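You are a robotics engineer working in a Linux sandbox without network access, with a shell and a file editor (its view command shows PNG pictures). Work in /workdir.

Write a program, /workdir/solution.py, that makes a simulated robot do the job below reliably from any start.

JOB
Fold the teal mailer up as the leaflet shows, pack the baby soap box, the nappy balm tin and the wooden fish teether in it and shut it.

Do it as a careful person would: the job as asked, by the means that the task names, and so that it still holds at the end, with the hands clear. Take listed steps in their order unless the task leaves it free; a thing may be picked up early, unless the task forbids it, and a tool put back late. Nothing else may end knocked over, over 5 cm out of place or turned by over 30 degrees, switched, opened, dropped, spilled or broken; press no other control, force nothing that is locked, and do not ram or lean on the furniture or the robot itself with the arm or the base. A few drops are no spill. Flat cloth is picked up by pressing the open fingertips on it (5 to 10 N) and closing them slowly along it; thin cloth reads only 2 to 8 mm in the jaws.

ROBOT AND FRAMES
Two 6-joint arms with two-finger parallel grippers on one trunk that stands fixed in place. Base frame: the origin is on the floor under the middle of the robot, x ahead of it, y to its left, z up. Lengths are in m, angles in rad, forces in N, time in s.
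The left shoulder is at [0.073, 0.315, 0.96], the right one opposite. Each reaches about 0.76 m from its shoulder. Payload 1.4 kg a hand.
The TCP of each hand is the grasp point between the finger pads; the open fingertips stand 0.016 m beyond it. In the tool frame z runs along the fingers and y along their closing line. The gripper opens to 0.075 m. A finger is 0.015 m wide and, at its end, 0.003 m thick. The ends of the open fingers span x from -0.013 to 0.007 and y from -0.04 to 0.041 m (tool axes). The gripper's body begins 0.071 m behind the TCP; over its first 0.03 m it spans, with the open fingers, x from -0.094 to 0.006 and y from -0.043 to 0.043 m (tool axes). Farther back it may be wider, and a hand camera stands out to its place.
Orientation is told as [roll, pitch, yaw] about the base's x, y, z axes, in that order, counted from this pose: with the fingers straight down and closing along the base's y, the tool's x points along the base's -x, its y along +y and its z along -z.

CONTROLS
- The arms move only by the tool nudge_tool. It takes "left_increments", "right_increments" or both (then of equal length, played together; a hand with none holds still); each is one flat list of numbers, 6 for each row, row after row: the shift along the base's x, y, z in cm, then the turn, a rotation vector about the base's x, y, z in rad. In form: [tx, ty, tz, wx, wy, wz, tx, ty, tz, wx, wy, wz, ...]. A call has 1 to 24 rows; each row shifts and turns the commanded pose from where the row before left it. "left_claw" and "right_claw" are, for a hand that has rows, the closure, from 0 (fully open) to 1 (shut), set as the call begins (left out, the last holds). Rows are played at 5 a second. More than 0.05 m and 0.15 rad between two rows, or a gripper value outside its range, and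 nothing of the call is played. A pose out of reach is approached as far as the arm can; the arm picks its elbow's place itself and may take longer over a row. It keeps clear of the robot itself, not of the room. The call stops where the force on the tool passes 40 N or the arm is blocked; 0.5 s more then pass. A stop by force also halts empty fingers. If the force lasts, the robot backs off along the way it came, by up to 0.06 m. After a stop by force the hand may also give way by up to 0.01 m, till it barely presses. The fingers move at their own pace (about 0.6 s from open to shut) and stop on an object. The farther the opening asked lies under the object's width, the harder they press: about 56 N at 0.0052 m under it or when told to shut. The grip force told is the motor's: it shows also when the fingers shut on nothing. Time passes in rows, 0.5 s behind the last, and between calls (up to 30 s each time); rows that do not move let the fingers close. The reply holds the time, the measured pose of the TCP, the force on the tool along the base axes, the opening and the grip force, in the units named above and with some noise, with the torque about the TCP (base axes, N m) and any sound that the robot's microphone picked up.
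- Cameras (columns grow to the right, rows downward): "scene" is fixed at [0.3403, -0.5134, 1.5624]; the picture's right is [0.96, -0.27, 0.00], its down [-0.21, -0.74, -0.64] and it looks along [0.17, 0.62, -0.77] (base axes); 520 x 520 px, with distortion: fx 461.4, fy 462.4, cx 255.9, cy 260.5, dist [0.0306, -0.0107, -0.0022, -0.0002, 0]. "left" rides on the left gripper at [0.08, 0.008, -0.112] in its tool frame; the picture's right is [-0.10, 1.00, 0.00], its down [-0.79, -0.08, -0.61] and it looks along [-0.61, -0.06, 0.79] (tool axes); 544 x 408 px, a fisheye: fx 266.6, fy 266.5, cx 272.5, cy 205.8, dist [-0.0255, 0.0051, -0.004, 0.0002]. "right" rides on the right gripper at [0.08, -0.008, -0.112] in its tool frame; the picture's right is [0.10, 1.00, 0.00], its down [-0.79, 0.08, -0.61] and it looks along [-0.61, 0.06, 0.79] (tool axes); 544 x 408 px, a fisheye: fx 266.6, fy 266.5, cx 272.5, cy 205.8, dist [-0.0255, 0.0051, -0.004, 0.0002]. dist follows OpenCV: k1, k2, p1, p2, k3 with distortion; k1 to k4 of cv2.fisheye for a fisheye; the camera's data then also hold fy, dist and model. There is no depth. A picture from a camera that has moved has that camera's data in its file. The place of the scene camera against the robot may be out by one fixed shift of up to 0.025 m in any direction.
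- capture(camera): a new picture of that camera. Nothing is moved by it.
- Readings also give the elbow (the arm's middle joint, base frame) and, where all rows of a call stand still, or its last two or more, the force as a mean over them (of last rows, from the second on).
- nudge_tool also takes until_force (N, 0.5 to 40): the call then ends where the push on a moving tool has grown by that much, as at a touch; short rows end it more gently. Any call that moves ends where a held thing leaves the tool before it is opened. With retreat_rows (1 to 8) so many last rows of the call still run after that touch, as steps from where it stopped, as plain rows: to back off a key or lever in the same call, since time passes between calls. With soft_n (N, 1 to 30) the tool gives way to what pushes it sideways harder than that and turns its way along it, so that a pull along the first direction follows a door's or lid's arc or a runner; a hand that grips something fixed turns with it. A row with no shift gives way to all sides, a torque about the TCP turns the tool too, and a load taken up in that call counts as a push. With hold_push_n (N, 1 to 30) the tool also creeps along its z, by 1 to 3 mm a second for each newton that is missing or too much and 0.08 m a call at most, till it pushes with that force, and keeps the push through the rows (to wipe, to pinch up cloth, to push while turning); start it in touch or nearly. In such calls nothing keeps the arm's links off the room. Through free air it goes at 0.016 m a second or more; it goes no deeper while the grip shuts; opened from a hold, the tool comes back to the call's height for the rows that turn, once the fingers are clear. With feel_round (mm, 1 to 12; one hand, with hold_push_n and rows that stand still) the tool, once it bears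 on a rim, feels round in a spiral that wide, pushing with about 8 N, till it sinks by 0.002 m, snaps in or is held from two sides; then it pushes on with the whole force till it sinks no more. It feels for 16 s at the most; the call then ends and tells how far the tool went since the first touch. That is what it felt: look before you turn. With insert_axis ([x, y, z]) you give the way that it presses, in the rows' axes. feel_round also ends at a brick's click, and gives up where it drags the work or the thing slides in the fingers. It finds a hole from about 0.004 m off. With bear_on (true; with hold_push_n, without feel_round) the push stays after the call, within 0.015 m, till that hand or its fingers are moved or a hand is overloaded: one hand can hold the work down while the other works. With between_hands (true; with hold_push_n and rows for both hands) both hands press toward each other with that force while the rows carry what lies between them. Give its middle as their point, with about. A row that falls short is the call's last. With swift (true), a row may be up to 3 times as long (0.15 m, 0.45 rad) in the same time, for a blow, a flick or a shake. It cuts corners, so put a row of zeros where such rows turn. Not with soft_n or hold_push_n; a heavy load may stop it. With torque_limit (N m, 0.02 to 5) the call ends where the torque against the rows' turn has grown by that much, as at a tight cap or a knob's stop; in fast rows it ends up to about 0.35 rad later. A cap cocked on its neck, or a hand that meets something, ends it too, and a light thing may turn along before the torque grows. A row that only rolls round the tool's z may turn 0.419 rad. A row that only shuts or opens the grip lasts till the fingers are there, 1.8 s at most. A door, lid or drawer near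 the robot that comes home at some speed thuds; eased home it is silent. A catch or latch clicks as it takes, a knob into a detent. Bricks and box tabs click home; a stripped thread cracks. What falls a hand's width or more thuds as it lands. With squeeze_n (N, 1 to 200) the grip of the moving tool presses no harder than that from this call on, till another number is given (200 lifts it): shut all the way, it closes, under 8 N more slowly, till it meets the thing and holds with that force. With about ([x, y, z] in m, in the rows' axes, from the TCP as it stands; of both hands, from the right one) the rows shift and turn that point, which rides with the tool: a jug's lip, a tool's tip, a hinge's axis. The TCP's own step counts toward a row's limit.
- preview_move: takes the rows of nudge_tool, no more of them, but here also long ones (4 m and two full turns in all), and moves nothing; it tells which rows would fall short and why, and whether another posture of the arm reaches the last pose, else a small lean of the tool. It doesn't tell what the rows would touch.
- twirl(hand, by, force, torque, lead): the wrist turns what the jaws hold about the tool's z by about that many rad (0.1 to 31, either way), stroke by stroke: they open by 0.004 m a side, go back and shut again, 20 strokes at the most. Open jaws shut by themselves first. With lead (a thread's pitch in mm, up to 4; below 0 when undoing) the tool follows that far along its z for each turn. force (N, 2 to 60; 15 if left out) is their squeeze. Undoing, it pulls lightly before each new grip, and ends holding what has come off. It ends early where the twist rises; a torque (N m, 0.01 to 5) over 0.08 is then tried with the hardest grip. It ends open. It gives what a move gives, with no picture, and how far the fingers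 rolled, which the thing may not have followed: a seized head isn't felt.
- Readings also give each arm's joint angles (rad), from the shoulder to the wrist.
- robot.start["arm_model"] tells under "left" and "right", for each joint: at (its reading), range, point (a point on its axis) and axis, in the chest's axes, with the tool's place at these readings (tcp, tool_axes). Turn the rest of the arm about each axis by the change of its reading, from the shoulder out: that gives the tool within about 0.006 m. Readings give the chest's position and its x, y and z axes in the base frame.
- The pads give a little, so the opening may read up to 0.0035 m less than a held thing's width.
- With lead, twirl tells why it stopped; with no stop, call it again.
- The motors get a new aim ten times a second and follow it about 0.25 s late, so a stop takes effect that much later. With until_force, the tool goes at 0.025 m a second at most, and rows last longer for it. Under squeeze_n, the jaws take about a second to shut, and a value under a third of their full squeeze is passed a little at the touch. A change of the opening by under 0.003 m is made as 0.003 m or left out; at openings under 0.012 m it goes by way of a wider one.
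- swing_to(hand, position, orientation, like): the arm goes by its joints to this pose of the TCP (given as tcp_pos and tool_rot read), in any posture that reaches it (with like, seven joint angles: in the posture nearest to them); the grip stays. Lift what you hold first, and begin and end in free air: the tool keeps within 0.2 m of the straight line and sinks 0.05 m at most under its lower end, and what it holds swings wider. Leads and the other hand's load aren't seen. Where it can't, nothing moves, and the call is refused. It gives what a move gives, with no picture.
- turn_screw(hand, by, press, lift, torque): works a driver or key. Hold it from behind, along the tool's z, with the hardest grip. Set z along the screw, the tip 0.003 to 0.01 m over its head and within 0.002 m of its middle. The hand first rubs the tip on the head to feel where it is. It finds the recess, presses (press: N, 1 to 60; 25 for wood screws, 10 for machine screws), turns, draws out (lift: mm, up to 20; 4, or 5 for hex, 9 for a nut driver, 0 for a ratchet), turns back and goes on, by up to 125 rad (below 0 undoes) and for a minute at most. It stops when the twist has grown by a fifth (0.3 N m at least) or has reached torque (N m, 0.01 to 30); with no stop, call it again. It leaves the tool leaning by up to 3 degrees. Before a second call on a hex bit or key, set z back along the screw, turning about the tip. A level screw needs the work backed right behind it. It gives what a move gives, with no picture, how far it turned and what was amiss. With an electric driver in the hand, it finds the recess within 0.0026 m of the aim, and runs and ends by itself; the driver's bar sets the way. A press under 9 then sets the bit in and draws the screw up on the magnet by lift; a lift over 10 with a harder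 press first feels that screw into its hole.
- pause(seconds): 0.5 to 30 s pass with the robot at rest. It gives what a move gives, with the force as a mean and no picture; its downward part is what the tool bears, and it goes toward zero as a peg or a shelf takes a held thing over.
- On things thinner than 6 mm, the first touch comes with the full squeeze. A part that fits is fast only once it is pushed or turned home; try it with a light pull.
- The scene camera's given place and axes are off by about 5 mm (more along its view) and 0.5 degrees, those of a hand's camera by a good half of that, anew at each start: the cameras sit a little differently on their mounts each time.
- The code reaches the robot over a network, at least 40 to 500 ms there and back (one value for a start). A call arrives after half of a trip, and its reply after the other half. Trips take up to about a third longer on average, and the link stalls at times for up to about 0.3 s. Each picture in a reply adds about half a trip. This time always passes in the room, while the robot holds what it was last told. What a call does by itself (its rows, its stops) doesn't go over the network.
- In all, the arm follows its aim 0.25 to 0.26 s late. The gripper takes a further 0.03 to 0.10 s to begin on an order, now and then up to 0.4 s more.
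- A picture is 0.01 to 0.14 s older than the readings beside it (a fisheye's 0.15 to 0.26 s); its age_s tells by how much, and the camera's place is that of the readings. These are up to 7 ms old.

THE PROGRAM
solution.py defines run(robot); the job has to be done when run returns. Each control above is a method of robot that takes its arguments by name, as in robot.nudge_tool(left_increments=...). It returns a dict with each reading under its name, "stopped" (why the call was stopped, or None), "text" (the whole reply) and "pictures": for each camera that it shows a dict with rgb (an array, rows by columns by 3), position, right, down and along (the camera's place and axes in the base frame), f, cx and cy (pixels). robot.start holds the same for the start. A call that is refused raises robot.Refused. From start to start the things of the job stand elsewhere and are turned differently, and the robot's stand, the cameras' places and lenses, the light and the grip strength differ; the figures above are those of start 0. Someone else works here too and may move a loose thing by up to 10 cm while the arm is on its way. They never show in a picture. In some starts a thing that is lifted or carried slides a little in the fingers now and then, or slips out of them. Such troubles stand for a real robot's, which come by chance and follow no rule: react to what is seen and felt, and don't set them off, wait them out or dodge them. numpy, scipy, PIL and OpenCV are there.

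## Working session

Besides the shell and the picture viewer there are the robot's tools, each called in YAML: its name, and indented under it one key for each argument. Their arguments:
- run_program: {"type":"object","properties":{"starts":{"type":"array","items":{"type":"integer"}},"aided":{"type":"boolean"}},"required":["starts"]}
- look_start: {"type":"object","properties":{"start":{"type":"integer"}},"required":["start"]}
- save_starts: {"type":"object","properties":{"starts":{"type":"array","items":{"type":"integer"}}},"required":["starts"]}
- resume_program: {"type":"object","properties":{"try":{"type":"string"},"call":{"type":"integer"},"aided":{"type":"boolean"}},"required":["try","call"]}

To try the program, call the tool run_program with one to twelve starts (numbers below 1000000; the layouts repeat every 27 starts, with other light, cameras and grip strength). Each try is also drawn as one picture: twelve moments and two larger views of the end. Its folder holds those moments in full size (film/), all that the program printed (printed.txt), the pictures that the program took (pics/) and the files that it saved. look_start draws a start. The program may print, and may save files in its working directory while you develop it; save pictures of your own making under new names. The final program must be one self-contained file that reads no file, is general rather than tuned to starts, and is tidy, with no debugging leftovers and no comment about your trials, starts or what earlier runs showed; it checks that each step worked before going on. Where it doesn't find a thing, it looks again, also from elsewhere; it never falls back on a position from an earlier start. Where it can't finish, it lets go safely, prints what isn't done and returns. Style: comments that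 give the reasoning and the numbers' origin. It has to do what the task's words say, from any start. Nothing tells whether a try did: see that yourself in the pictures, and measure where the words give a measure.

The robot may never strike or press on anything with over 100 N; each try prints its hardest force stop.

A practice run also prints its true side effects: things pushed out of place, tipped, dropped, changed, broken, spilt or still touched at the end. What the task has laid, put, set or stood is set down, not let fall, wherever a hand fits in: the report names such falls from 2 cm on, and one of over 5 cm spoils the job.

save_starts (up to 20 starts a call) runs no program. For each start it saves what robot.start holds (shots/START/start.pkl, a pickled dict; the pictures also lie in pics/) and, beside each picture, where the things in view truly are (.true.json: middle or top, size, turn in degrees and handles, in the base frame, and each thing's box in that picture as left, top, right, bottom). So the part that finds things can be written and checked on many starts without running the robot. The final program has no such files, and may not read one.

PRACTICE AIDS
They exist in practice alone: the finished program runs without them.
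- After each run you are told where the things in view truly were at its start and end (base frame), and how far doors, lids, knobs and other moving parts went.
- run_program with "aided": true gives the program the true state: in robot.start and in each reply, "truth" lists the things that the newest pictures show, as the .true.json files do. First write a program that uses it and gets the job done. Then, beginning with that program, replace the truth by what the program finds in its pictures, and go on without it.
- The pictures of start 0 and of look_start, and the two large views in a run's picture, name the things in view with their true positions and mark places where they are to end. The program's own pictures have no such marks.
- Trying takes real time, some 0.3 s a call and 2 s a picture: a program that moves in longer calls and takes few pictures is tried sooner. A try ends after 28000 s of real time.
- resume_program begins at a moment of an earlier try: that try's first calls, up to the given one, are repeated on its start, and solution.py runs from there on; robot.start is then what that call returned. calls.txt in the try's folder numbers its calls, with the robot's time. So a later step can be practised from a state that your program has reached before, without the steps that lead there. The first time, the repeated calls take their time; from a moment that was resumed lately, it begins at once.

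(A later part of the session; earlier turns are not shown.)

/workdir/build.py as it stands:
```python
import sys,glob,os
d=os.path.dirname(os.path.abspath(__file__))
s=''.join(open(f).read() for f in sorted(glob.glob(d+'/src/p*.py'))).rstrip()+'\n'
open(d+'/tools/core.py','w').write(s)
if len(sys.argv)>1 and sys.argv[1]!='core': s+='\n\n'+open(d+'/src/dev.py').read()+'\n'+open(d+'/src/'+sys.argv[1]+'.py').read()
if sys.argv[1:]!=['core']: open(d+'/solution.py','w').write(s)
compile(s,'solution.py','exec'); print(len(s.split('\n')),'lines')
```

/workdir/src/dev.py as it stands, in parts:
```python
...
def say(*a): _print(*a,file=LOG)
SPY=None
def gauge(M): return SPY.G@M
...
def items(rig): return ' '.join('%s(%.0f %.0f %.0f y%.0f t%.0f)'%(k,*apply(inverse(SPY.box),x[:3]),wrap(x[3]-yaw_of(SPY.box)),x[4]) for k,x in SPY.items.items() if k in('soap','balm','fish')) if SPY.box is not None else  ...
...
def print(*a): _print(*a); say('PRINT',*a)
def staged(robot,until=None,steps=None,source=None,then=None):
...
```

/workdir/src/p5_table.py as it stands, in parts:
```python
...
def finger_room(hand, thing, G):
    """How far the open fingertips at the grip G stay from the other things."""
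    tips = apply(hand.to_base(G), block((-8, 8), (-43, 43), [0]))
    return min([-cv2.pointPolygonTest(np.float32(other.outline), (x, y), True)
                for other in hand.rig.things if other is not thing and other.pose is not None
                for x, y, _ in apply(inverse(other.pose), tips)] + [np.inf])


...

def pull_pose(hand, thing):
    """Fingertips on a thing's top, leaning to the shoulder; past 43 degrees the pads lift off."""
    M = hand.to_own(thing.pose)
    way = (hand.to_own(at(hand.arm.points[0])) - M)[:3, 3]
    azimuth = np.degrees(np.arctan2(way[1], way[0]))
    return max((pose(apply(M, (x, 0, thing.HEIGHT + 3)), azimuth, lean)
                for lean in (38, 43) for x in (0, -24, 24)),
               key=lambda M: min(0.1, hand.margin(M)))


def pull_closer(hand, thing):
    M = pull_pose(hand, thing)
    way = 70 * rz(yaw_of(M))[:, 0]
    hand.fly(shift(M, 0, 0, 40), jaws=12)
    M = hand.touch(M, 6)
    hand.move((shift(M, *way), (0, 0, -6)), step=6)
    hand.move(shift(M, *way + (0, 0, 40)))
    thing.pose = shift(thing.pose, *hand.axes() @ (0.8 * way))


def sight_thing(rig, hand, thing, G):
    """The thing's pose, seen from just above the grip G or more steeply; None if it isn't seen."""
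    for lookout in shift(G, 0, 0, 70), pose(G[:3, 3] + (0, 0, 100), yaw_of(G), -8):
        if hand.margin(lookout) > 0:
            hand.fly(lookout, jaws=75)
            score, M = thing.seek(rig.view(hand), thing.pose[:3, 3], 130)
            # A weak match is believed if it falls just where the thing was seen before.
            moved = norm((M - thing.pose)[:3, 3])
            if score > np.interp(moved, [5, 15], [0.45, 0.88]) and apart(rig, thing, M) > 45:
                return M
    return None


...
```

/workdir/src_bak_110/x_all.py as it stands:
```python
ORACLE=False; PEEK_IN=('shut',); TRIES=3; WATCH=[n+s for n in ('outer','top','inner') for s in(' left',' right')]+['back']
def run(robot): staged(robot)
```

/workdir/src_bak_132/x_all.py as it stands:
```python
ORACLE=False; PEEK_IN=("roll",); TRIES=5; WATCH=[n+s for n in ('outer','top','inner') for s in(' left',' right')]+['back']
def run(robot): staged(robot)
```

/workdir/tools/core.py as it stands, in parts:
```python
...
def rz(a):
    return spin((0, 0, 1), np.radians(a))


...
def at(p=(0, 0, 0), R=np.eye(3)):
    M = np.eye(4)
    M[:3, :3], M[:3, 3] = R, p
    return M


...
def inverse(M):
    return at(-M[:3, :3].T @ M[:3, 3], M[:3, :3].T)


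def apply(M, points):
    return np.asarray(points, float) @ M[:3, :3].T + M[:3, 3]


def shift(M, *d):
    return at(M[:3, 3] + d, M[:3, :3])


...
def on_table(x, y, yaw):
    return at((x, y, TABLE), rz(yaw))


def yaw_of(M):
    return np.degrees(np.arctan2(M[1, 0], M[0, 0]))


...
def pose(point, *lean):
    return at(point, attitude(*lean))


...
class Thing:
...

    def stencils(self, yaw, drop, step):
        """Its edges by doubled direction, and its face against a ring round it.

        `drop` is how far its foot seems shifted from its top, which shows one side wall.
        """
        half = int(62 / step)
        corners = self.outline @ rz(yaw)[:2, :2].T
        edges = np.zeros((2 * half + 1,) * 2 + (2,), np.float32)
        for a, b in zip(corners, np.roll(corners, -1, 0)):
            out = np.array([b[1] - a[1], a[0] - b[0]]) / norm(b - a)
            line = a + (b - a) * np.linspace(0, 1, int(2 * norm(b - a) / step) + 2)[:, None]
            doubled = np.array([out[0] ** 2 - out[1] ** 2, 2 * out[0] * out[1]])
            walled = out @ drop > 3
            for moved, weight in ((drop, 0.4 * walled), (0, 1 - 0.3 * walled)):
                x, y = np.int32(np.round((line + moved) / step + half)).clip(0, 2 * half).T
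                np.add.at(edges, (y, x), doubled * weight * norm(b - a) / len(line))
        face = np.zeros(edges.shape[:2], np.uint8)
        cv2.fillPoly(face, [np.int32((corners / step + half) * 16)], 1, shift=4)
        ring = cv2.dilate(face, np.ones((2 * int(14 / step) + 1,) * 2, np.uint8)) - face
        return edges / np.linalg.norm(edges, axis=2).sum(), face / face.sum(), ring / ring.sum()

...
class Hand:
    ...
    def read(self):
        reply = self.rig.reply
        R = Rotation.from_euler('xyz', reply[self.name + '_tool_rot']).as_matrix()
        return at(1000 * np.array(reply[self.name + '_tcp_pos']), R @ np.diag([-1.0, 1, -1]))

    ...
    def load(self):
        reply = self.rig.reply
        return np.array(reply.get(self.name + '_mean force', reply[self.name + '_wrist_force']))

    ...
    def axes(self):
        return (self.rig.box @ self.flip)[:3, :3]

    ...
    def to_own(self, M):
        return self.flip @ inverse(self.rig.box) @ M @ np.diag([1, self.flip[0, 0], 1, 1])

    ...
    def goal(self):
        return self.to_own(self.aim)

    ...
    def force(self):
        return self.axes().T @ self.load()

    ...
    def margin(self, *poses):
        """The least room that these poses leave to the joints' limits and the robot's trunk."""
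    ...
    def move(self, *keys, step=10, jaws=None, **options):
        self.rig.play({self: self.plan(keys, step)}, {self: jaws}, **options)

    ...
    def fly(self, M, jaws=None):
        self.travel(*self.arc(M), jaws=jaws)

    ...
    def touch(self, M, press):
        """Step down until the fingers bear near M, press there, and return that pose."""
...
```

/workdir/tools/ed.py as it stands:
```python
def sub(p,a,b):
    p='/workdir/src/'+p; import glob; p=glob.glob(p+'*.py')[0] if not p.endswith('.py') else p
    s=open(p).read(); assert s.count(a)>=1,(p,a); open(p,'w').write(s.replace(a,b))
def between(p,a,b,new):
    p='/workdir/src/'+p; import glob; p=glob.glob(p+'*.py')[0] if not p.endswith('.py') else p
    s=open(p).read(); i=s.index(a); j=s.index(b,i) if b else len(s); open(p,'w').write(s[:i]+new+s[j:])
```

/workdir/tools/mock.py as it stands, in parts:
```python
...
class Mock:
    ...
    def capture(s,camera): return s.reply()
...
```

```bash
cd /workdir; cat > src/x_t.py <<'E'
TRACE=False
def soap_at():
    SPY.capture(camera='left'); SPY.capture(camera='scene'); return SPY.items['soap'].round(1)
def f(rig):
    hand=rig.left; th=rig.soap; x0=soap_at()
    def place(lean,d):
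        x=soap_at(); th.pose=gauge(on_table(x[0],x[1],x[3]))
        M=hand.to_own(th.pose); way=(hand.to_own(at(hand.arm.points[0]))-M)[:3,3]; az=np.degrees(np.arctan2(way[1],way[0]))
        way=rz(az)[:,0]
        return x,way,pose(M[:3,3]+d*way+(0,0,th.HEIGHT+3),az,lean)
    real=lambda: -np.degrees(np.arcsin(hand.place()[2,0]))
    for lean,d,lead,press in ((43,0,3,6),(40,8,3,6),(40,8,0,6),(43,0,4,4),(43,0,0,6),(38,8,3,6)):
        x,way,M=place(lean,d)
        hand.fly(shift(M,0,0,40),jaws=12)
        m=hand.margin(M)
        M=hand.touch(M,press)
        a=real(); F=hand.force().round(); w=soap_at()
        push=lead*way-(0,0,press)
        hand.move((shift(M,*4*way),push),(shift(M,*35*way),push),step=6); y=soap_at(); b=real(); F2=hand.force().round()
        hand.move(shift(M,*35*way+(0,0,40)))
        say(lean,d,lead,press,'margin %.2f real lean %.1f %.1f'%(m,a,b),F,F2,x,'touch',(w-x)[:3],'moved',(y-x)[:3],y[4])
        # push it back from its near side
        x,way,M=place(38,34); gap=(x0-x)[0]
        if gap>2:
            M=shift(M,0,0,-13); hand.fly(shift(M,0,0,40),jaws=30); hand.move(M)
            for _ in range(30):
                M=shift(M,*-3*way); hand.move(M)
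                if soap_at()[0]>x0[0]-2: break
            hand.move(shift(M,*15*way),shift(M,*15*way+(0,0,40)))
def run(robot): staged(robot,steps=[f],source='135_start69')
E
python3 build.py x_t
```

```text
2203 lines
```

resume_program:
  try: "135_start69"
  call: 101
  aided: true

```text
start 69: the program ran to its end; ended at 534 s after 364 calls; force stops 1, the hardest at 40 N; side effects: none; picture: runs/137_start69/film.png
truly, at the start (base frame, m): teal mailer middle [0.398, 0.097, 0.741], turned -104.0 degrees; baby soap box middle [0.689, 0.457, 0.749], turned 110.0 degrees; teal mailer inside top [0.402, 0.096, 0.743], turned -104.0 degrees; nappy balm tin middle [0.53, 0.39, 0.749], turned -118.0 degrees; wooden fish teether middle [0.469, -0.148, 0.749], turned 128.0 degrees; teal mailer right front ear middle [0.29, -0.005, 0.741], turned to -0.0 degrees (shut 90.0, open 0.0); teal mailer right wall top middle [0.359, -0.064, 0.741], turned to 0.0 degrees (shut 90.0, open 0.0); teal mailer right outer wall middle [0.367, -0.032, 0.741], turned to 0.0 degrees (shut 90.0, open 0.0); teal mailer right inner wall middle [0.352, -0.095, 0.741], turned to 0.0 degrees (shut 90.0, open 0.0); teal mailer left front ear middle [0.348, 0.236, 0.741], turned to -0.0 degrees (shut 90.0, open 0.0); teal mailer front wall middle [0.318, 0.116, 0.741], turned to -0.0 degrees (shut 90.0, open 0.0); teal mailer right back ear middle [0.448, -0.043, 0.741], turned to 0.0 degrees (shut 90.0, open 0.0); teal mailer left outer wall middle [0.429, 0.225, 0.741], turned to -0.0 degrees (shut 90.0, open 0.0); teal mailer left wall top middle [0.437, 0.257, 0.741], turned to 0.0 degrees (shut 90.0, open 0.0); teal mailer left inner wall middle [0.444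, 0.288, 0.741], turned to 0.0 degrees (shut 90.0, open 0.0); teal mailer back wall middle [0.479, 0.077, 0.741], turned to -0.0 degrees (shut 90.0, open 0.0)
truly, at the end (base frame, m): teal mailer middle [0.398, 0.097, 0.741], turned -104.0 degrees; baby soap box middle [0.719, 0.463, 0.749], turned 104.0 degrees; teal mailer inside top [0.402, 0.096, 0.743], turned -104.0 degrees; nappy balm tin middle [0.561, 0.314, 0.749], turned -119.0 degrees; wooden fish teether middle [0.581, -0.302, 0.749], turned 179.0 degrees; teal mailer left inner wall middle [0.444, 0.288, 0.741], turned to 0.0 degrees (shut 90.0, open 0.0); teal mailer left lid wing middle [0.585, 0.168, 0.741], turned to 0.0 degrees (shut 90.0, open 0.0); teal mailer left back ear middle [0.506, 0.198, 0.741], turned to 0.0 degrees (shut 90.0, open 0.0); teal mailer left wall top middle [0.437, 0.257, 0.741], turned to 0.0 degrees (shut 90.0, open 0.0); teal mailer right inner wall middle [0.352, -0.095, 0.741], turned to 0.0 degrees (shut 90.0, open 0.0); teal mailer left outer wall middle [0.429, 0.225, 0.741], turned to -0.0 degrees (shut 90.0, open 0.0); teal mailer right wall top middle [0.359, -0.064, 0.741], turned to 0.0 degrees (shut 90.0, open 0.0); teal mailer right outer wall middle [0.367, -0.032, 0.741], turned to 0.0 degrees (shut 90.0, open 0.0); teal mailer right back ear middle [0.448, -0.043, 0.741], turned to 0.0 degrees (shut 90.0, open 0.0); teal mailer left front ear middle [0.348, 0.236, 0.741], turned to -0.0 degrees (shut 90.0, open 0.0); mailer leaflet middle [0.846, 0.104, 0.873], turned -76.0 degrees
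truly, parts that move: teal mailer right front ear turns from 90 (shut) to 0 (open) degrees: -0 at the start, -0 to -0 on the way, -0 at the end; teal mailer right wall top turns from 90 (shut) to 0 (open) degrees: 0 at the start, 0 to 0 on the way, 0 at the end; teal mailer right outer wall turns from 90 (shut) to 0 (open) degrees: 0 at the start, 0 to 0 on the way, 0 at the end; teal mailer right inner wall turns from 90 (shut) to 0 (open) degrees: 0 at the start, 0 to 0 on the way, 0 at the end; teal mailer left front ear turns from 90 (shut) to 0 (open) degrees: -0 at the start, -0 to -0 on the way, -0 at the end; teal mailer front wall turns from 90 (shut) to 0 (open) degrees: -0 at the start, -0 to -0 on the way, -0 at the end; teal mailer right back ear turns from 90 (shut) to 0 (open) degrees: 0 at the start, 0 to 0 on the way, 0 at the end; teal mailer left outer wall turns from 90 (shut) to 0 (open) degrees: -0 at the start, -0 to -0 on the way, -0 at the end
f: a move was stopped (stopped in row 6 (left hand): the force on the tool passed its limit at 40 N (the readings are from after the stop); the commanded pose is now the measured one); trying again
ok 465
```

```bash
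cd /workdir; cat runs/137_start69/log.txt | cut -c1-220
```

```text
resume 0.6208555971399469
exact 0.00029999999999996696
==== f at call 101, t=183, real 0
#115 touch left [452.6 328.7  23.9] F [-1. -2.  1.]
43 0 3 6 margin 0.13 real lean 39.9 44.4 [-1. -2.  1.] [ 0. -0.  5.] [689. 457. 749. 110.   0.] touch [8. 2. 0.] moved [-4. -1.  0.] 0.0
#145 touch left [447.5 316.3  26.9] F [2. 6. 2.]
40 8 3 6 margin 0.11 real lean 37.9 40.9 [2. 6. 2.] [2. 6. 5.] [688. 456. 749. 107.   0.] touch [6. 2. 0.] moved [-24.  -6.   0.] 0.0
#198 touch left [447.3 319.4  24.6] F [ 1.  3. -0.]
   ! 201 stopped in row 6 (left hand): the force on the tool passed its limit at 40 N (the readings are from after the stop); the commanded pose is now the measured one
PRINT f: a move was stopped (stopped in row 6 (left hand): the force on the tool passed its limit at 40 N (the readings are from after the stop); the commanded pose is now the measured one); trying again
#225 touch left [457.2 364.6  26.5] F [0. 3. 6.]
43 0 3 6 margin -0.12 real lean 53.1 44.3 [0. 3. 6.] [1. 0. 8.] [720. 463. 749. 104.   0.] touch [0. 0. 0.] moved [-6. -1.  0.] 0.0
#266 touch left [456.  356.1  23.6] F [-1. -3. 10.]
40 8 3 6 margin -0.18 real lean 54.1 44.4 [-1. -3. 10.] [-0. -2.  8.] [723. 464. 749. 104.   0.] touch [0. 0. 0.] moved [-12.  -3.   0.] 0.0
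#313 touch left [457.5 360.1  25.6] F [-0.  0.  5.]
40 8 0 6 margin -0.20 real lean 50.9 45.0 [-0.  0.  5.] [-1. -5. 11.] [725. 465. 749. 104.   0.] touch [0. 0. 0.] moved [-11.  -3.   0.] 0.0
#345 touch left [455.7 362.2  23.2] F [-0. -3.  5.]
43 0 4 4 margin -0.15 real lean 52.0 43.8 [-0. -3.  5.] [-0. -1.  6.] [723. 464. 749. 104.   0.] touch [0. 0. 0.] moved [-11.  -2.   0.] 0.0
#383 touch left [456.5 360.5  25.3] F [-1. -3.  9.]
43 0 0 6 margin -0.13 real lean 55.0 41.8 [-1. -3.  9.] [-1. -2.  7.] [720. 464. 749. 104.   0.] touch [0. 0. 0.] moved [-13.  -4.   0.] 0.0
#424 touch left [454.  355.5  27.7] F [0. 4. 5.]
38 8 3 6 margin -0.22 real lean 50.6 41.5 [0. 4. 5.] [-0. -2.  6.] [720. 463. 749. 103.   0.] touch [0. 0. 0.] moved [-23.  -5.   0.] 0.0
PRINT ok 465
```

```bash
cd /workdir; python3 - <<'E'
s=open('src/x_t.py').read()
a=s.index("    for lean,d,lead,press in"); b=s.index("        # push it back")
s=s[:a]+'''    for lean,d,lead,press,far in ((43,0,3,6,0),(43,0,2,5,0),(40,6,2,5,15),(43,6,3,6,15),(43,6,2,5,30),(43,6,3,6,30),(43,0,3,6,0)):
        x,way,M=place(lean,d)
        hand.fly(shift(M,0,0,40),jaws=12)
        m=hand.margin(M); az=yaw_of(M)
        hand.move(M,(M,(0,0,-press)))
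        a=real(); F=hand.force().round(); w=soap_at()
        push=lead*way-(0,0,press)
        hand.move((pose(M[:3,3]+30*way,az,34),push),(pose(M[:3,3]+45*way,az,32),push),step=6); y=soap_at(); b=real(); F2=hand.force().round()
        hand.move(shift(hand.goal(),0,0,40))
        say(lean,d,lead,press,'margin %.2f real lean %.1f %.1f'%(m,a,b),F,F2,x,'touch',(w-x)[:3],'moved',(y-x)[:3],y[4],'after',(soap_at()-x)[:3])
'''+s[b:].replace("(x0-x)[0]","(x0-x)[0]+far").replace("x0[0]-2","x0[0]+far-2").replace("range(30)","range(40)").replace("place(38,34)","place(43,34)")
open('src/x_t.py','w').write(s)
E
python3 build.py x_t
```

```text
2203 lines
```

resume_program:
  try: "135_start69"
  call: 101
  aided: true

```text
start 69: the program ran to its end; ended at 801 s after 745 calls; force stops 1, the hardest at 46 N; side effects: none; picture: runs/138_start69/film.png
truly, at the start (base frame, m): teal mailer middle [0.398, 0.097, 0.741], turned -104.0 degrees; baby soap box middle [0.689, 0.457, 0.749], turned 110.0 degrees; teal mailer inside top [0.402, 0.096, 0.743], turned -104.0 degrees; nappy balm tin middle [0.53, 0.39, 0.749], turned -118.0 degrees; wooden fish teether middle [0.469, -0.148, 0.749], turned 128.0 degrees; teal mailer right front ear middle [0.29, -0.005, 0.741], turned to -0.0 degrees (shut 90.0, open 0.0); teal mailer right wall top middle [0.359, -0.064, 0.741], turned to 0.0 degrees (shut 90.0, open 0.0); teal mailer right outer wall middle [0.367, -0.032, 0.741], turned to 0.0 degrees (shut 90.0, open 0.0); teal mailer right inner wall middle [0.352, -0.095, 0.741], turned to 0.0 degrees (shut 90.0, open 0.0); teal mailer left front ear middle [0.348, 0.236, 0.741], turned to -0.0 degrees (shut 90.0, open 0.0); teal mailer front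 wall middle [0.318, 0.116, 0.741], turned to -0.0 degrees (shut 90.0, open 0.0); teal mailer right back ear middle [0.448, -0.043, 0.741], turned to 0.0 degrees (shut 90.0, open 0.0); teal mailer left outer wall middle [0.429, 0.225, 0.741], turned to -0.0 degrees (shut 90.0, open 0.0); teal mailer left wall top middle [0.437, 0.257, 0.741], turned to 0.0 degrees (shut 90.0, open 0.0); teal mailer left inner wall middle [0.444, 0.288, 0.741], turned to 0.0 degrees (shut 90.0, open 0.0); teal mailer back wall middle [0.479, 0.077, 0.741], turned to -0.0 degrees (shut 90.0, open 0.0)
truly, at the end (base frame, m): teal mailer middle [0.398, 0.097, 0.741], turned -104.0 degrees; baby soap box middle [0.663, 0.449, 0.749], turned 103.0 degrees; teal mailer inside top [0.402, 0.096, 0.743], turned -104.0 degrees; nappy balm tin middle [0.561, 0.314, 0.749], turned -119.0 degrees; wooden fish teether middle [0.581, -0.302, 0.749], turned 179.0 degrees; teal mailer left inner wall middle [0.444, 0.288, 0.741], turned to 0.0 degrees (shut 90.0, open 0.0); teal mailer left wall top middle [0.437, 0.257, 0.741], turned to 0.0 degrees (shut 90.0, open 0.0); teal mailer left back ear middle [0.506, 0.198, 0.741], turned to 0.0 degrees (shut 90.0, open 0.0); teal mailer left lid wing middle [0.585, 0.168, 0.741], turned to 0.0 degrees (shut 90.0, open 0.0); teal mailer left outer wall middle [0.429, 0.225, 0.741], turned to -0.0 degrees (shut 90.0, open 0.0); teal mailer right inner wall middle [0.352, -0.095, 0.741], turned to 0.0 degrees (shut 90.0, open 0.0); teal mailer left front ear middle [0.348, 0.236, 0.741], turned to -0.0 degrees (shut 90.0, open 0.0); teal mailer right wall top middle [0.359, -0.064, 0.741], turned to 0.0 degrees (shut 90.0, open 0.0); teal mailer right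 outer wall middle [0.367, -0.032, 0.741], turned to 0.0 degrees (shut 90.0, open 0.0); teal mailer right back ear middle [0.448, -0.043, 0.741], turned to 0.0 degrees (shut 90.0, open 0.0); teal mailer lid middle [0.558, 0.058, 0.741], turned to -0.0 degrees (shut 90.0, open 0.0)
truly, parts that move: teal mailer right front ear turns from 90 (shut) to 0 (open) degrees: -0 at the start, -0 to -0 on the way, -0 at the end; teal mailer right wall top turns from 90 (shut) to 0 (open) degrees: 0 at the start, 0 to 0 on the way, 0 at the end; teal mailer right outer wall turns from 90 (shut) to 0 (open) degrees: 0 at the start, 0 to 0 on the way, 0 at the end; teal mailer right inner wall turns from 90 (shut) to 0 (open) degrees: 0 at the start, 0 to 0 on the way, 0 at the end; teal mailer left front ear turns from 90 (shut) to 0 (open) degrees: -0 at the start, -0 to -0 on the way, -0 at the end; teal mailer front wall turns from 90 (shut) to 0 (open) degrees: -0 at the start, -0 to -0 on the way, -0 at the end; teal mailer right back ear turns from 90 (shut) to 0 (open) degrees: 0 at the start, 0 to 0 on the way, 0 at the end; teal mailer left outer wall turns from 90 (shut) to 0 (open) degrees: -0 at the start, -0 to -0 on the way, -0 at the end
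f: a move was stopped (stopped in row 4 (left hand): the force on the tool passed its limit at 46 N (the readings are from after the stop); the commanded pose is now the measured one); trying again
ok 846
```

```bash
cd /workdir; cat runs/138_start69/log.txt | cut -c1-220
```

```text
resume 0.6208555971399469
exact 0.00029999999999996696
==== f at call 101, t=183, real 0
43 0 3 6 margin 0.13 real lean 42.8 33.7 [-2. -8. 11.] [-0. -0.  6.] [689. 457. 749. 110.   0.] touch [1. 1. 0.] moved [-34.  -8.   0.] 0.0 after [-47. -12.   0.]
43 0 2 5 margin 0.14 real lean 43.7 34.7 [1. 1. 9.] [1. 6. 4.] [688. 454. 749. 104.   0.] touch [1. 0. 0.] moved [-33.  -8.   0.] 0.0 after [-47. -12.   0.]
40 6 2 5 margin 0.06 real lean 40.3 34.3 [ 0.  2. 11.] [2. 7. 3.] [692. 455. 749. 104.   0.] touch [0. 0. 0.] moved [-33.  -8.   0.] 0.0 after [-42. -10.   0.]
43 6 3 6 margin 0.06 real lean 42.5 34.5 [-1. -6.  9.] [-0.  4.  9.] [704. 458. 749. 103.   0.] touch [2. 1. 0.] moved [-38.  -9.   0.] 0.0 after [-44. -11.   0.]
43 6 2 5 margin 0.06 real lean 41.6 31.5 [-0. -2.  5.] [-0. -3.  5.] [704. 458. 749. 104.   0.] touch [3. 1. 0.] moved [-40. -10.   0.] 0.0 after [-41. -10.   0.]
   ! 382 stopped in row 4 (left hand): the force on the tool passed its limit at 46 N (the readings are from after the stop); the commanded pose is now the measured one
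PRINT f: a move was stopped (stopped in row 4 (left hand): the force on the tool passed its limit at 46 N (the readings are from after the stop); the commanded pose is now the measured one); trying again
43 0 3 6 margin 0.35 real lean 44.3 34.3 [-1. -1.  9.] [2. 6. 5.] [663. 448. 749. 105.   0.] touch [0. 0. 0.] moved [-36.  -8.   0.] 0.0 after [-47. -10.   0.]
43 0 2 5 margin 0.34 real lean 43.9 35.4 [-1. -4.  9.] [2. 6. 4.] [664. 449. 749. 103.   0.] touch [1. 0. 0.] moved [-34.  -8.   0.] 0.0 after [-42. -10.   0.]
40 6 2 5 margin 0.30 real lean 41.0 35.4 [-1. -5.  9.] [1. 5. 4.] [663. 449. 749. 103.   0.] touch [1. 1. 0.] moved [-35.  -8.   0.] 0.0 after [-43. -10.   0.]
43 6 3 6 margin 0.27 real lean 44.2 35.3 [-1. -7. 10.] [1. 6. 6.] [678. 453. 749. 104.   0.] touch [0. 0. 0.] moved [-38. -10.   0.] 0.0 after [-52. -13.   0.]
43 6 2 5 margin 0.27 real lean 45.0 35.6 [-0.  0. 10.] [1. 6. 5.] [678. 453. 749. 104.   0.] touch [1. 0. 0.] moved [-36.  -9.   0.] 0.0 after [-46. -12.   0.]
43 6 3 6 margin 0.15 real lean 44.3 35.3 [ 0. -4. 12.] [2. 6. 6.] [692. 456. 749. 104.   0.] touch [0. 0. 0.] moved [-35.  -8.   0.] 0.0 after [-46. -11.   0.]
43 0 3 6 margin 0.09 real lean 44.3 34.7 [-2. -4.  8.] [ 0. -3.  8.] [694. 457. 749. 104.   0.] touch [1. 0. 0.] moved [-35.  -9.   0.] 0.0 after [-46. -12.   0.]
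PRINT ok 846
```

```bash
cd /workdir; python3 - <<'E'
import sys; sys.path.insert(0,'tools')
from ed import *
s=open('src/p5_table.py').read()
a=s.index('def pull_pose'); b=s.index('def sight_thing')
s=s[:a]+'''def pull_pose(hand, thing):
    """Fingertips on a thing's top, leaning to the shoulder; past 43 degrees the pads lift off."""
    M = hand.to_own(thing.pose)
    way = (hand.to_own(at(hand.arm.points[0])) - M)[:3, 3]
    azimuth = np.degrees(np.arctan2(way[1], way[0]))
    # Pressed within 15 mm of its rim, it would tip up under the pull.
    spots = [(0, 0)] + [(x, y) for x in (0, -10, 10, -21, 21) for y in (0, -8, 8)
                        if thing.depth(x, y) > 15]
    return max((pose(apply(M, (*spot, thing.HEIGHT + 3)), azimuth, lean)
                for spot in spots for lean in (38, 43)), key=lambda M: min(0.1, hand.margin(M)))


def pull_closer(hand, thing):
    """Drag a thing by its top. The hand rights itself as it comes in, so that the pads bite."""
    M = pull_pose(hand, thing)
    way = rz(yaw_of(M))[:, 0]
    hand.fly(shift(M, 0, 0, 40), jaws=12)
    hand.move(M, (M, (0, 0, -5)))
    hand.move(*[(pose(M[:3, 3] + far * way, yaw_of(M), lean), 2.5 * way - (0, 0, 5))
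                for far, lean in ((30, 34), (70, 30))], step=6)
    hand.move(shift(hand.goal(), 0, 0, 40))
    thing.pose = shift(thing.pose, *hand.axes() @ (68 * way))


'''+s[b:]
open('src/p5_table.py','w').write(s)
sub('p5','''    return min([-cv2.pointPolygonTest(np.float32(other.outline), (x, y), True)
                for other in hand.rig.things if other is not thing and other.pose is not None
                for x, y, _ in apply(inverse(other.pose), tips)] + [np.inf])''','''    return min([-other.depth(x, y)
                for other in hand.rig.things if other is not thing and other.pose is not None
                for x, y, _ in apply(inverse(other.pose), tips)] + [np.inf])''')
sub('p3b','''    def stencils(self''','''    def depth(self, x, y):
        """How far a point in its own frame lies inside its outline."""
        return cv2.pointPolygonTest(np.float32(self.outline), (float(x), float(y)), True)

    def stencils(self''')
E
python3 build.py core; cd tools; python3 r2.py | grep '|'; cd ..; sed -n 150,235p runs/135_start65/log.txt | cut -c1-200
```

```text
2035 lines
1 | soap [739. 185.] d=689 rel yaw 36 margin 0.08 lean 43 at [21. -8. 22.]
13 | fish [ 653. -179.] d=605 rel yaw 78 margin 0.41 lean 38 at [-0.  0. 22.]
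15 | soap [689. 457.] d=648 rel yaw -84 margin 0.23 lean 43 at [-0.  0. 22.]
21 | soap [678. 281.] d=618 rel yaw -95 margin 0.31 lean 38 at [-0.  0. 22.]
  #303 hold_front:1476 r [ 62 -54  80] lag [ 1 -1  2] F [-1  1 -2] op 23.7 
  #304 hold_front:1477 r [ 63 -54 128] lag [ 1 -1  2] F [ 0  1 -2] op 23.7 
  #305 hold_front:1477 r [316 -51 198] lag [ 1 -1  2] F [ 1  0 -1] op 23.7 
#308 look hold_front left 294/328 err (1 2 -0.4) moved (-4 2 0.1) front 87/90 back 86/88 lid -27/-28 | off: ber -24/-18 
  #310 hold_front:1479 l [ 47 -60  97] lag [-2  0 -1] F [-1  2  0] op 30.1 
  #311 hold_front:1480 l [ 45 -56  37] lag [0 0 0] F [0 0 1] op 30.1 
  #312 hold_front:1481 l [ 44 -56  37] lag [1 0 0] F [ 1 -2  1] op 2.6 
#317 touch left [ 43.2 -52.8  39.5] F [-1.  1.  7.]
#320 look fold_ears right 202/222 err (0 2 -0.2) moved (-1 2 0.2) front 87/90 back 88/88 lid -26/-27 ber -24/-18? | off:  
  #322 fold_ears:1528 r [150 -72  92] lag [ 1 -1  1] F [ 0  2 -1] op 0.0 
  #323 fold_ears:1529 r [129 -73  24] lag [2 0 0] F [1 0 2] op 0.0 
  #324 fold_ears:1530 r [ 70 -40  20] lag [-5 -6  3] F [4 2 0] op 0.0 
  #325 fold_ears:1531 r [136 -21  82] lag [ 0 -1  2] F [-1  2 -2] op 0.0 
  #326 fold_ears:1533 r [161  96  57] lag [ 0  1 -1] F [ 0 -6  2] op 0.0 
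  #327 fold_ears:1534 r [121  82  26] lag [ 0 -1  1] F [ 1  6 -1] op 0.0 
  #328 fold_ears:1535 r [68 47 28] lag [-1 -1 -2] F [ 1 -1  0] op 0.0 
  #329 fold_ears:1537 r [115  25  26] lag [ 1 -1  0] F [ 0 -2  2] op 0.0 
  #330 fold_ears:1542 r [126 -44  34] lag [ 0  0 -1] F [ 1  1 -1] op 0.0 
  #331 fold_ears:1543 r [ 92 -25  35] lag [ 0 -2 -2] F [ 1 -1  1] op 0.0 
  #332 fold_ears:1544 r [157 -30  72] lag [ 3  0 -2] F [ 0  3 -2] op 0.0 
#335 look fold_ears right 267/304 err (-0 2 -0.5) moved (-6 3 1.6) front 87/90 back 89/88 lid -28/-29? fer 84/89 ber 85/85? | off:  
==== roll_side_right at call 337, t=508, real 418
  #338 raise_side:1576 r [249 -10  70] lag [1 0 0] F [-2 -2  1] op 0.0 
  #339 raise_side:1577 r [244 -10   8] lag [-2  0 -1] F [0 0 2] op 0.0 
  #340 raise_side:1578 l [ 48 -56  46] lag [ 0 -1  0] F [-3  2  8] op 2.6 
  #341 raise_side:1579 r [208  -9  17] lag [ 0 -1  0] F [ 1  3 -2] op 0.0 
  #342 raise_side:1580 l [ 43 -58  39] lag [-1  1  0] F [ 3 -3 21] op 2.6 
  #343 raise_side:1582 r [187  -7  63] lag [-3 -3  2] F [ 3  4 -2] op 0.0 
  #344 raise_side:1584 r [186  -9  72] lag [-2 -1  1] F [ 1  1 -2] op 44.2 
  #345 raise_side:1585 r [126 -10  96] lag [-2  0  1] F [ 2 -2 -1] op 44.2 
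#347 look raise_side right 241/283 err (-2 0 -0.2) moved (0 -3 -1.5) front 87/89 back 87/88? lid -27/-29? or 87/88 | off:  
  #349 raise_side:1590 r [115  -9  93] lag [-2 -1  1] F [ 1  4 -1] op 22.1 
  #350 raise_side:1591 r [ 83 -11  67] lag [-5  1 -2] F [ 4 -2  3] op 22.1 
  #351 raise_side:1595 r [ 86 -10  66] lag [-2  0  0] F [-2  2  1] op 68.5 
  #352 raise_side:1596 r [ 87 -10  49] lag [-1  0 -2] F [0 0 2] op 68.5 
  #353 roll_side:1632 r [ 87 -10  51] lag [ 0  0 -1] F [-1  3  1] op 48.6 
  #354 roll_side:1632 r [ 95 -11  55] lag [-1  1  0] F [0 2 0] op 30.9 
   ! 355 stopped in row 5 (right hand): the held thing left the tool; the commanded pose is now the measured one
  #356 roll_side:1632 r [ 99 -11  59] lag [-3  1  0] F [ 3 -3  4] op 20.2 
  #357 roll_side:1633 r [ 99 -10  45] lag [-3  0  5] F [-1  1 14] op 21.0 
  #358 roll_side:1635 r [ 95 -14  49] lag [0 4 1] F [ 1 -1 -2] op 31.0 
  #359 roll_side:1636 r [ 92 -10  15] lag [-2  0 -1] F [0 1 2] op 31.0 
   ! 360 stopped in row 2 (right hand): the held thing left the tool; the commanded pose is now the measured one
  #361 roll_side:1638 r [ 96 -10  17] lag [-2  0  0] F [0 2 0] op 23.4 
   ! 362 stopped in row 2 (left hand): the force on the tool passed its limit at 40 N (the readings are from after the stop); the commanded pose is now the measured one
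  #362 roll_side:1639 r [103 -10  18] lag [0 0 0] F [ 0  0 -1] op 15.4 
PRINT roll_side: a move was stopped (stopped in row 2 (left hand): the force on the tool passed its limit at 40 N (the readings are from after the stop); the commanded pose is now the measured one); t
  #363 relax:867 l [ 39 -56  37] lag [ 0 -1  0] F [1 0 1] op 2.6 
  #364 relax:867 r [102  -9  19] lag [ 1 -1 -1] F [ 1  0 -1] op 15.4 
   ! 365 heard: click, click
  #365 let_go:1974 l [ 41 -57  36] lag [-1  1  1] F [ 1 -2  1] op 27.5 
  #366 let_go:1975 l [ 68 -58  77] lag [-3  2  4] F [-2  2 -1] op 27.5 
  #367 let_go:1974 r [102  -9  19] lag [ 1 -1 -1] F [ 1 -1  0] op 40.3 
  #368 let_go:1975 r [100 -25  65] lag [ 2 -1  0] F [ 0  0 -1] op 40.3 
  #369 let_go:1978 l [ 68 -58 106] lag [-3  1  4] F [ 0 -1 -1] op 27.5 
  #370 let_go:1979 l [ 68 -58 126] lag [-4  2  4] F [ 0  0 -3] op 27.5 
  #371 let_go:1979 l [332 -61 199] lag [0 0 1] F [ 0 -2  0] op 27.5 
  #372 let_go:1978 r [100 -26  96] lag [ 2  0 -1] F [ 0  1 -2] op 40.3 
  #373 let_go:1979 r [100 -25 130] lag [2 0 0] F [ 0  0 -3] op 40.3 
  #374 let_go:1979 r [326 -54 202] lag [ 3 -1 -2] F [0 2 0] op 40.3 
#380 look hold_front left 220/315 err (4 3 -0.0) moved (7 3 0.1) front 86/89 back 87/89? lid -26/-28 | off: ir 55/98 or 52/89 tr 50/80 
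  #382 hold_front:1479 l [ 48 -62  96] lag [-3  0  0] F [0 0 1] op 30.6 
  #383 hold_front:1480 l [ 47 -57  36] lag [-2  0  1] F [0 0 2] op 30.6 
  #384 hold_front:1481 l [ 47 -57  36] lag [-2  0  1] F [ 0 -1  1] op 2.6 
#389 touch left [ 45.5 -53.5  37.4] F [ 1. -2. 12.]
  #390 gather_side:1612 r [163 -26  95] lag [ 0 -2 -1] F [1 0 2] op 75.0 
  #391 gather_side:1613 r [71 -8 56] lag [ 2 -2 -2] F [ 0 -3  1] op 75.0 
  #392 gather_side:1614 r [76 -9 47] lag [ 2 -1 -2] F [ 1 -3  0] op 57.9 
  #393 roll_side:1632 r [ 85 -12  50] lag [3 2 0] F [-2  3 -2] op 48.0 
  #394 roll_side:1632 r [ 92 -11  55] lag [2 1 1] F [-2  2 -2] op 31.0 
  #395 roll_side:1632 r [95 -9 60] lag [ 1 -1 -1] F [0 0 2] op 20.0 
  #396 roll_side:1633 r [ 95 -13  46] lag [1 3 4] F [-3  0 14] op 21.1 
  #397 roll_side:1635 r [ 93 -12  50] lag [1 2 0] F [ 0  1 -2] op 31.2 
  #398 roll_side:1636 r [ 90 -14  14] lag [0 4 0] F [ 2 -1  1] op 31.2 
  #399 roll_side:1638 r [ 91 -12  16] lag [2 2 1] F [-1  2 -1] op 23.2 
  #400 roll_side:1639 r [ 95 -11  19] lag [2 1 1] F [-2  1 -2] op 15.2 
  #401 roll_side:1642 r [ 97 -11  20] lag [1 1 0] F [-1  2 -1] op 9.1 
  #402 relax:867 r [ 97 -12  19] lag [0 1 1] F [ 3 -3  0] op 9.1 
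  #403 roll_side:1650 r [ 96 -12  20] lag [1 1 0] F [ 0  1 -1] op 26.1 
  #404 roll_side:1651 r [ 94 -13  79] lag [3 0 1] F [ 0  3 -2] op 26.1 
  #405 roll_side:1653 r [93 -4 77] lag [ 3 -1 -2] F [ 0 -2  0] op 0.0 
#413 touch right [92.1 -2.8 63.2] F [-0.  1. 17.]
  #414 roll_side:1656 r [92 -5 63] lag [1 2 1] F [ 0  0 27] op 0.0 
  #415 roll_side:1657 r [90 -3 93] lag [2 0 0] F [ 2 -1 -1] op 0.0 
#418 look roll_side right 146/181 err (-0 2 -0.1) moved (-4 2 0.2) back 88/89 lid -28/-29 | off:  
==== pack_soap at call 420, t=626, real 523
```

```bash
cd /workdir; sed -n 168,260p runs/135_start69/log.txt | cut -c1-200
```

```text
  #432 roll_side:1653 l [106  -9  76] lag [-3  4 -1] F [ 3 -4  0] op 0.0 
   ! 436 heard: click, click
#438 touch left [104.3  -4.8  65.1] F [-1.  2. 18.]
  #439 roll_side:1656 l [103  -7  64] lag [1 2 1] F [ 0  1 30] op 0.0 
  #440 roll_side:1657 l [106  -7  95] lag [-2  3  0] F [ 1 -1 -1] op 0.0 
#443 look roll_side left 176/199 err (92 40 14.3) moved (-4 -0 0.4) back 87/0? lid -26/0? | off: fel 89/0 front 88/0 ber -23/0 ol 90/0 tl 90/0 il 90/0 bel 89/0 wr 10/0 
==== fold_ears_right at call 445, t=745, real 492
  #446 relax:867 r [ 43 -55  38] lag [1 1 1] F [ 2 -3  1] op 2.6 
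  #447 hold_front:1476 r [ 43 -53  38] lag [ 1 -1  0] F [ 1 -2  0] op 23.6 
  #448 hold_front:1476 r [ 68 -54  79] lag [0 0 3] F [-1  1 -1] op 23.6 
  #449 hold_front:1477 r [ 67 -53 128] lag [ 1 -1  2] F [-1  0 -2] op 23.6 
  #450 hold_front:1477 r [321 -53 200] lag [ 2 -1  0] F [ 0 -1 -1] op 23.6 
#453 look hold_front left 304/334 err (92 32 14.6) moved (-3 -8 0.3) front 87/0? back 88/0? lid -27/0? | off: fel 89/0 ber -23/0 ol 90/0 tl 90/0 il 90/0 bel 89/0 wr 10/0 
  #455 hold_front:1479 l [ 48 -61  97] lag [-3  1 -1] F [ 0  2 -1] op 30.0 
  #456 hold_front:1480 l [ 47 -56  39] lag [-2  0 -1] F [ 1 -1  2] op 30.0 
  #457 hold_front:1481 l [ 47 -57  38] lag [-2  1 -1] F [0 0 1] op 2.6 
#462 touch left [ 46.5 -55.7  38.9] F [-2.  1.  9.]
#465 look fold_ears right 219/233 err (91 32 14.8) moved (-1 0 0.2) front 87/0? back 88/0? lid -26/0? ber -23/0? | off: fel 89/0 ol 90/0 tl 90/0 il 90/0 bel 89/0 wr 10/0 
  #467 fold_ears:1528 r [152 -73  91] lag [-1  0  3] F [ 0  2 -2] op 0.0 
  #468 fold_ears:1529 r [131 -74  24] lag [0 1 0] F [ 1 -1  2] op 0.0 
  #469 fold_ears:1530 r [ 66 -40  20] lag [-2 -5  3] F [1 2 1] op 0.0 
  #470 fold_ears:1531 r [135 -20  80] lag [ 1 -1  3] F [ 0  1 -2] op 0.0 
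  #471 fold_ears:1533 r [161  96  56] lag [0 0 0] F [ 0 -5  2] op 0.0 
  #472 fold_ears:1534 r [120  81  26] lag [1 1 1] F [ 0  3 -1] op 0.0 
  #473 fold_ears:1535 r [68 48 27] lag [-1 -1 -1] F [ 0 -1  2] op 0.0 
  #474 fold_ears:1537 r [115  25  27] lag [ 0 -1 -1] F [ 0 -3  1] op 0.0 
  #475 fold_ears:1542 r [125 -45  33] lag [1 1 0] F [ 0  1 -1] op 0.0 
  #476 fold_ears:1543 r [ 91 -26  33] lag [ 0 -1  1] F [ 1 -1  1] op 0.0 
  #477 fold_ears:1544 r [159 -31  69] lag [1 1 1] F [-1 -1 -2] op 0.0 
#480 look fold_ears right 278/313 err (84 32 16.4) moved (-6 2 1.6) front 87/0? back 89/0? lid -29/0? fer 86/0? ber 87/0? | off: fel 89/0 ol 90/0 tl 90/0 il 90/0 bel 89/0 wr 10/0 
==== roll_side_right at call 482, t=812, real 553
  #483 raise_side:1576 r [250  -8  71] lag [ 0 -2 -1] F [-2 -3  1] op 0.0 
  #484 raise_side:1577 r [242 -11   8] lag [ 0  1 -1] F [0 1 2] op 0.0 
  #485 raise_side:1578 l [ 63 -65  37] lag [-14   8  10] F [-2  1  0] op 2.7 
  #486 raise_side:1579 r [207 -10  17] lag [1 0 0] F [ 0  2 -3] op 0.0 
  #487 raise_side:1580 l [ 50 -61  38] lag [-7  5  1] F [ 6  0 19] op 2.6 
  #488 raise_side:1582 r [183 -12  65] lag [1 2 0] F [ 0  0 -2] op 0.0 
  #489 raise_side:1584 r [182 -11  72] lag [1 1 1] F [-1  0 -2] op 44.4 
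  #490 raise_side:1585 r [122 -12  99] lag [ 1  2 -2] F [ 1 -2 -1] op 44.4 
#492 look raise_side right 264/305 err (85 24 14.6) moved (6 -4 -1.8) front 89/0? back 87/0? lid -27/0? or -4/0? | off: fer 89/0 tr 7/0 fel 89/0 ber 89/0 ol 90/0 tl 90/0 il 90/0 bel 89/0 wr 10/0 
PRINT roll_side: the right side wall has not come up; trying again
  #494 relax:867 r [116  -5  99] lag [ 1  1 -1] F [-1  4  0] op 44.4 
  #495 relax:867 l [ 48 -55  38] lag [-2  2  0] F [-2  2 -2] op 2.6 
  #496 let_go:1974 l [ 48 -56  38] lag [-2  2  0] F [ 0  1 -1] op 27.6 
  #497 let_go:1975 l [ 73 -52  81] lag [-3 -1  1] F [ 1 -1 -2] op 27.6 
  #498 let_go:1974 r [116  -6  99] lag [0 2 0] F [0 1 0] op 69.4 
  #499 let_go:1975 r [133 -17 143] lag [1 0 0] F [ 0  0 -1] op 69.4 
  #500 let_go:1978 l [ 73 -52 112] lag [-2 -1  0] F [ 0  0 -2] op 27.6 
  #501 let_go:1979 l [ 73 -53 130] lag [-2  0  0] F [-1  0 -2] op 27.6 
  #502 let_go:1979 l [326 -37 202] lag [ 0 -2 -2] F [ 0 -3 -1] op 27.6 
  #503 let_go:1978 r [134 -17 171] lag [0 0 2] F [ 1  0 -2] op 69.4 
  #504 let_go:1979 r [332 -42 200] lag [2 0 0] F [-1 -3 -1] op 69.4 
#507 look hold_front left 279/294 err (86 25 14.7) moved (1 0 0.1) front 87/0? back 88/0? lid -27/0? | off: fer 89/0 tr 7/0 fel 89/0 ber 89/0 ol 90/0 tl 90/0 il 90/0 bel 89/0 wr 10/0 
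  #509 hold_front:1479 l [ 47 -57  97] lag [-2 -1 -1] F [1 2 0] op 30.6 
  #510 hold_front:1480 l [ 46 -56  39] lag [-1  0 -2] F [-1  2  0] op 30.6 
  #511 hold_front:1481 l [ 46 -56  38] lag [-1  0 -1] F [ 1 -2  0] op 2.6 
#516 touch left [ 45.7 -54.7  39.3] F [-0. -1.  9.]
  #517 raise_side:1576 r [250 -12  71] lag [ 0  2 -1] F [0 0 2] op 0.0 
  #518 raise_side:1577 r [244 -11   7] lag [-2  1  0] F [1 0 1] op 0.0 
  #519 raise_side:1578 l [ 51 -53  47] lag [ 1 -2 -1] F [-3  3  8] op 2.6 
  #520 raise_side:1579 r [209 -12  16] lag [-1  2  1] F [ 1  0 -2] op 0.0 
  #521 raise_side:1580 l [ 48 -57  38] lag [-2  1  0] F [ 5 -1 18] op 2.6 
  #522 raise_side:1582 r [186  -9  63] lag [-2 -1  2] F [ 2  0 -2] op 0.0 
  #523 raise_side:1584 r [185 -10  71] lag [-1  0  1] F [ 2  1 -1] op 43.6 
  #524 raise_side:1585 r [126 -11  97] lag [-2  1  0] F [ 2 -3  1] op 43.7 
#526 look raise_side right 258/283 err (83 22 14.6) moved (-3 -0 -0.0) front 88/0? back 87/0? lid -26/0? or 85/0? | off: fer 89/0 tr 7/0 fel 89/0 ber 89/0 ol 90/0 tl 90/0 il 90/0 bel 89/0 wr 10/0 
  #528 raise_side:1590 r [116 -12  94] lag [-2  2  0] F [ 3 -2  0] op 21.6 
  #529 raise_side:1591 r [ 83 -13  67] lag [-5  3 -2] F [ 5 -3  2] op 21.6 
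  #530 raise_side:1595 r [ 84 -11  65] lag [0 1 1] F [-2  2  1] op 68.2 
  #531 raise_side:1596 r [ 86 -11  49] lag [ 0  1 -2] F [0 0 2] op 68.2 
  #532 roll_side:1632 r [ 87 -10  50] lag [0 0 0] F [-1  2 -1] op 48.3 
  #533 roll_side:1632 r [ 96 -11  54] lag [-2  1  1] F [-1  2  0] op 31.6 
   ! 534 stopped in row 5 (right hand): the held thing left the tool; the commanded pose is now the measured one
  #535 roll_side:1632 r [ 99 -12  57] lag [-3  2  2] F [ 6 -5  6] op 19.8 
  #536 roll_side:1633 r [ 98 -12  46] lag [-2  2  4] F [-1  2 14] op 20.6 
  #537 roll_side:1635 r [ 95 -15  48] lag [-1  5  2] F [ 1 -2  0] op 30.7 
  #538 roll_side:1636 r [ 92 -11  15] lag [-1  1 -1] F [0 0 3] op 30.7 
  #539 roll_side:1638 r [ 94 -11  16] lag [-1  1  1] F [ 2  0 -3] op 24.2 
  #540 roll_side:1639 r [ 98 -10  17] lag [-1  0  3] F [-1  2 -4] op 15.7 
  #541 roll_side:1642 r [ 99 -10  17] lag [-2  0  3] F [-1  2 -5] op 14.1 
  #542 roll_side:1647 r [103 -12  14] lag [-3  2  3] F [ 1 -1 16] op 8.8 
   ! 543 heard: click, click
  #543 roll_side:1647 r [102 -12  12] lag [0 0 2] F [-1 -2 18] op 8.8 
  #544 relax:867 r [104 -12  11] lag [-2  0  1] F [ 2 -4  0] op 8.7 
  #545 roll_side:1650 r [103 -11  12] lag [-1 -1  0] F [-1  1 -2] op 25.7 
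  #546 roll_side:1651 r [103 -12  78] lag [1 0 2] F [ 1  1 -2] op 25.7 
  #547 roll_side:1653 r [104  -5  76] lag [-1  0 -1] F [ 3 -3  1] op 0.0 
#554 touch right [102.8  -3.1  63. ] F [ 2. -2. 18.]
  #555 roll_side:1656 r [103  -3  62] lag [0 0 1] F [-2  2 29] op 0.0 
  #556 roll_side:1657 r [102  -3  91] lag [1 0 2] F [ 0  0 -2] op 0.0 
#559 look roll_side right 169/187 err (84 24 14.7) moved (2 2 0.1) back 88/0? lid -27/0? | off: fer 89/0 tr 90/0 or 90/0 ir 90/0 fel 89/0 front 88/0 ber 89/0 ol 90/0 tl 90/0 il 90/0 bel 89/0 wr 10/0 
==== pack_soap at call 561, t=946, real 684
  #562 relax:867 l [ 43 -57  38] lag [0 2 1] F [ 1 -1  0] op 2.6 
```

```bash
cd /workdir/tools; cat > r3.py <<'E'
import pickle,glob,numpy as np,re
np.set_printoptions(suppress=True,precision=0)
for d in sorted(glob.glob('../runs/135_*')+glob.glob('../runs/134_*')):
    L=pickle.load(open(d+'/log.pkl','rb'))['log']; txt=open(d+'/log.txt').read()
    slips=[int(x) for x in re.findall(r'! (\d+) stopped in row.*held thing',txt)]
    out=[]
    for l in L:
        if l['tag']=='raise_side': a=l
        if l['tag']=='roll_side':
            h='left' if l['cam']=='right' else 'right'
            out.append('%s %s -> %s slips %d'%(h,np.array(a['r'][h+'_wrist_force']),np.array(l['r'][h+'_wrist_force']),sum(a['n']<s<l['n'] for s in slips)))
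    print(d[8:],*out,sep=' | ')
E
python3 r3.py
```

```text
134_start56 | right [ 0. -5. 26.] -> [-2. -4. 25.] slips 2 | left [-1.  1. 18.] -> [-1.  1. 22.] slips 2
134_start64 | right [ 1. -5. 24.] -> [-0. -3. 24.] slips 2 | left [ 1.  2. 19.] -> [-1.  2. 22.] slips 2
135_start65 | right [-1. -6. 25.] -> [-1. -5. 26.] slips 3 | left [-2.  2. 19.] -> [-1.  1. 13.] slips 2
135_start66 | right [-0. -5. 26.] -> [-1. -4. 26.] slips 3 | left [-1.  3. 19.] -> [-1.  2. 20.] slips 3
135_start67 | right [-0. -6. 25.] -> [-1. -4. 26.] slips 1 | left [-1.  2. 18.] -> [ 1.  1. 20.] slips 2
135_start68 | right [-0. -7. 25.] -> [-1. -3. 23.] slips 3 | left [-0.  0. 19.] -> [-0. -1. 19.] slips 0
135_start69 | right [ 0. -5. 24.] -> [-0. -2. 24.] slips 2 | left [-1.  2. 19.] -> [ 0.  2. 22.] slips 1
135_start70 | right [ 0. -6. 26.] -> [ 0. -5. 26.] slips 3 | left [ 2.  2. 17.] -> [-1.  2. 21.] slips 2
135_start71 | right [-0. -6. 23.] -> [-2. -5. 25.] slips 5 | left [-1.  4. 17.] -> [-0.  2. 21.] slips 3
135_start72 | right [ 1. -7. 26.] -> [-0. -4. 24.] slips 3 | left [ 0.  4. 21.] -> [-0.  0. 22.] slips 2
135_start73 | right [-1. -6. 25.] -> [-2. -2. 26.] slips 2 | left [-0.  3. 20.] -> [-1.  2. 20.] slips 3
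135_start74 | right [-1. -7. 24.] -> [-2. -5. 25.] slips 3 | left [-0.  4. 21.] -> [ 0.  2. 21.] slips 2
```

```bash
cd /workdir; python3 build.py x_all; cat src/x_all.py; cat p.sh
```

```text
2183 lines
ORACLE=False; TRIES=5
def run(robot): staged(robot)
#!/bin/bash
# p.sh RUN: retries and results
for d in runs/$1_*; do echo "--- $d"; grep "PRINT\|look FAILED\|^   !" $d/log.txt | grep -v "heard: a click$\|held thing left the tool; the commanded pose is now the measured one$" | cut -c1-170; done
```

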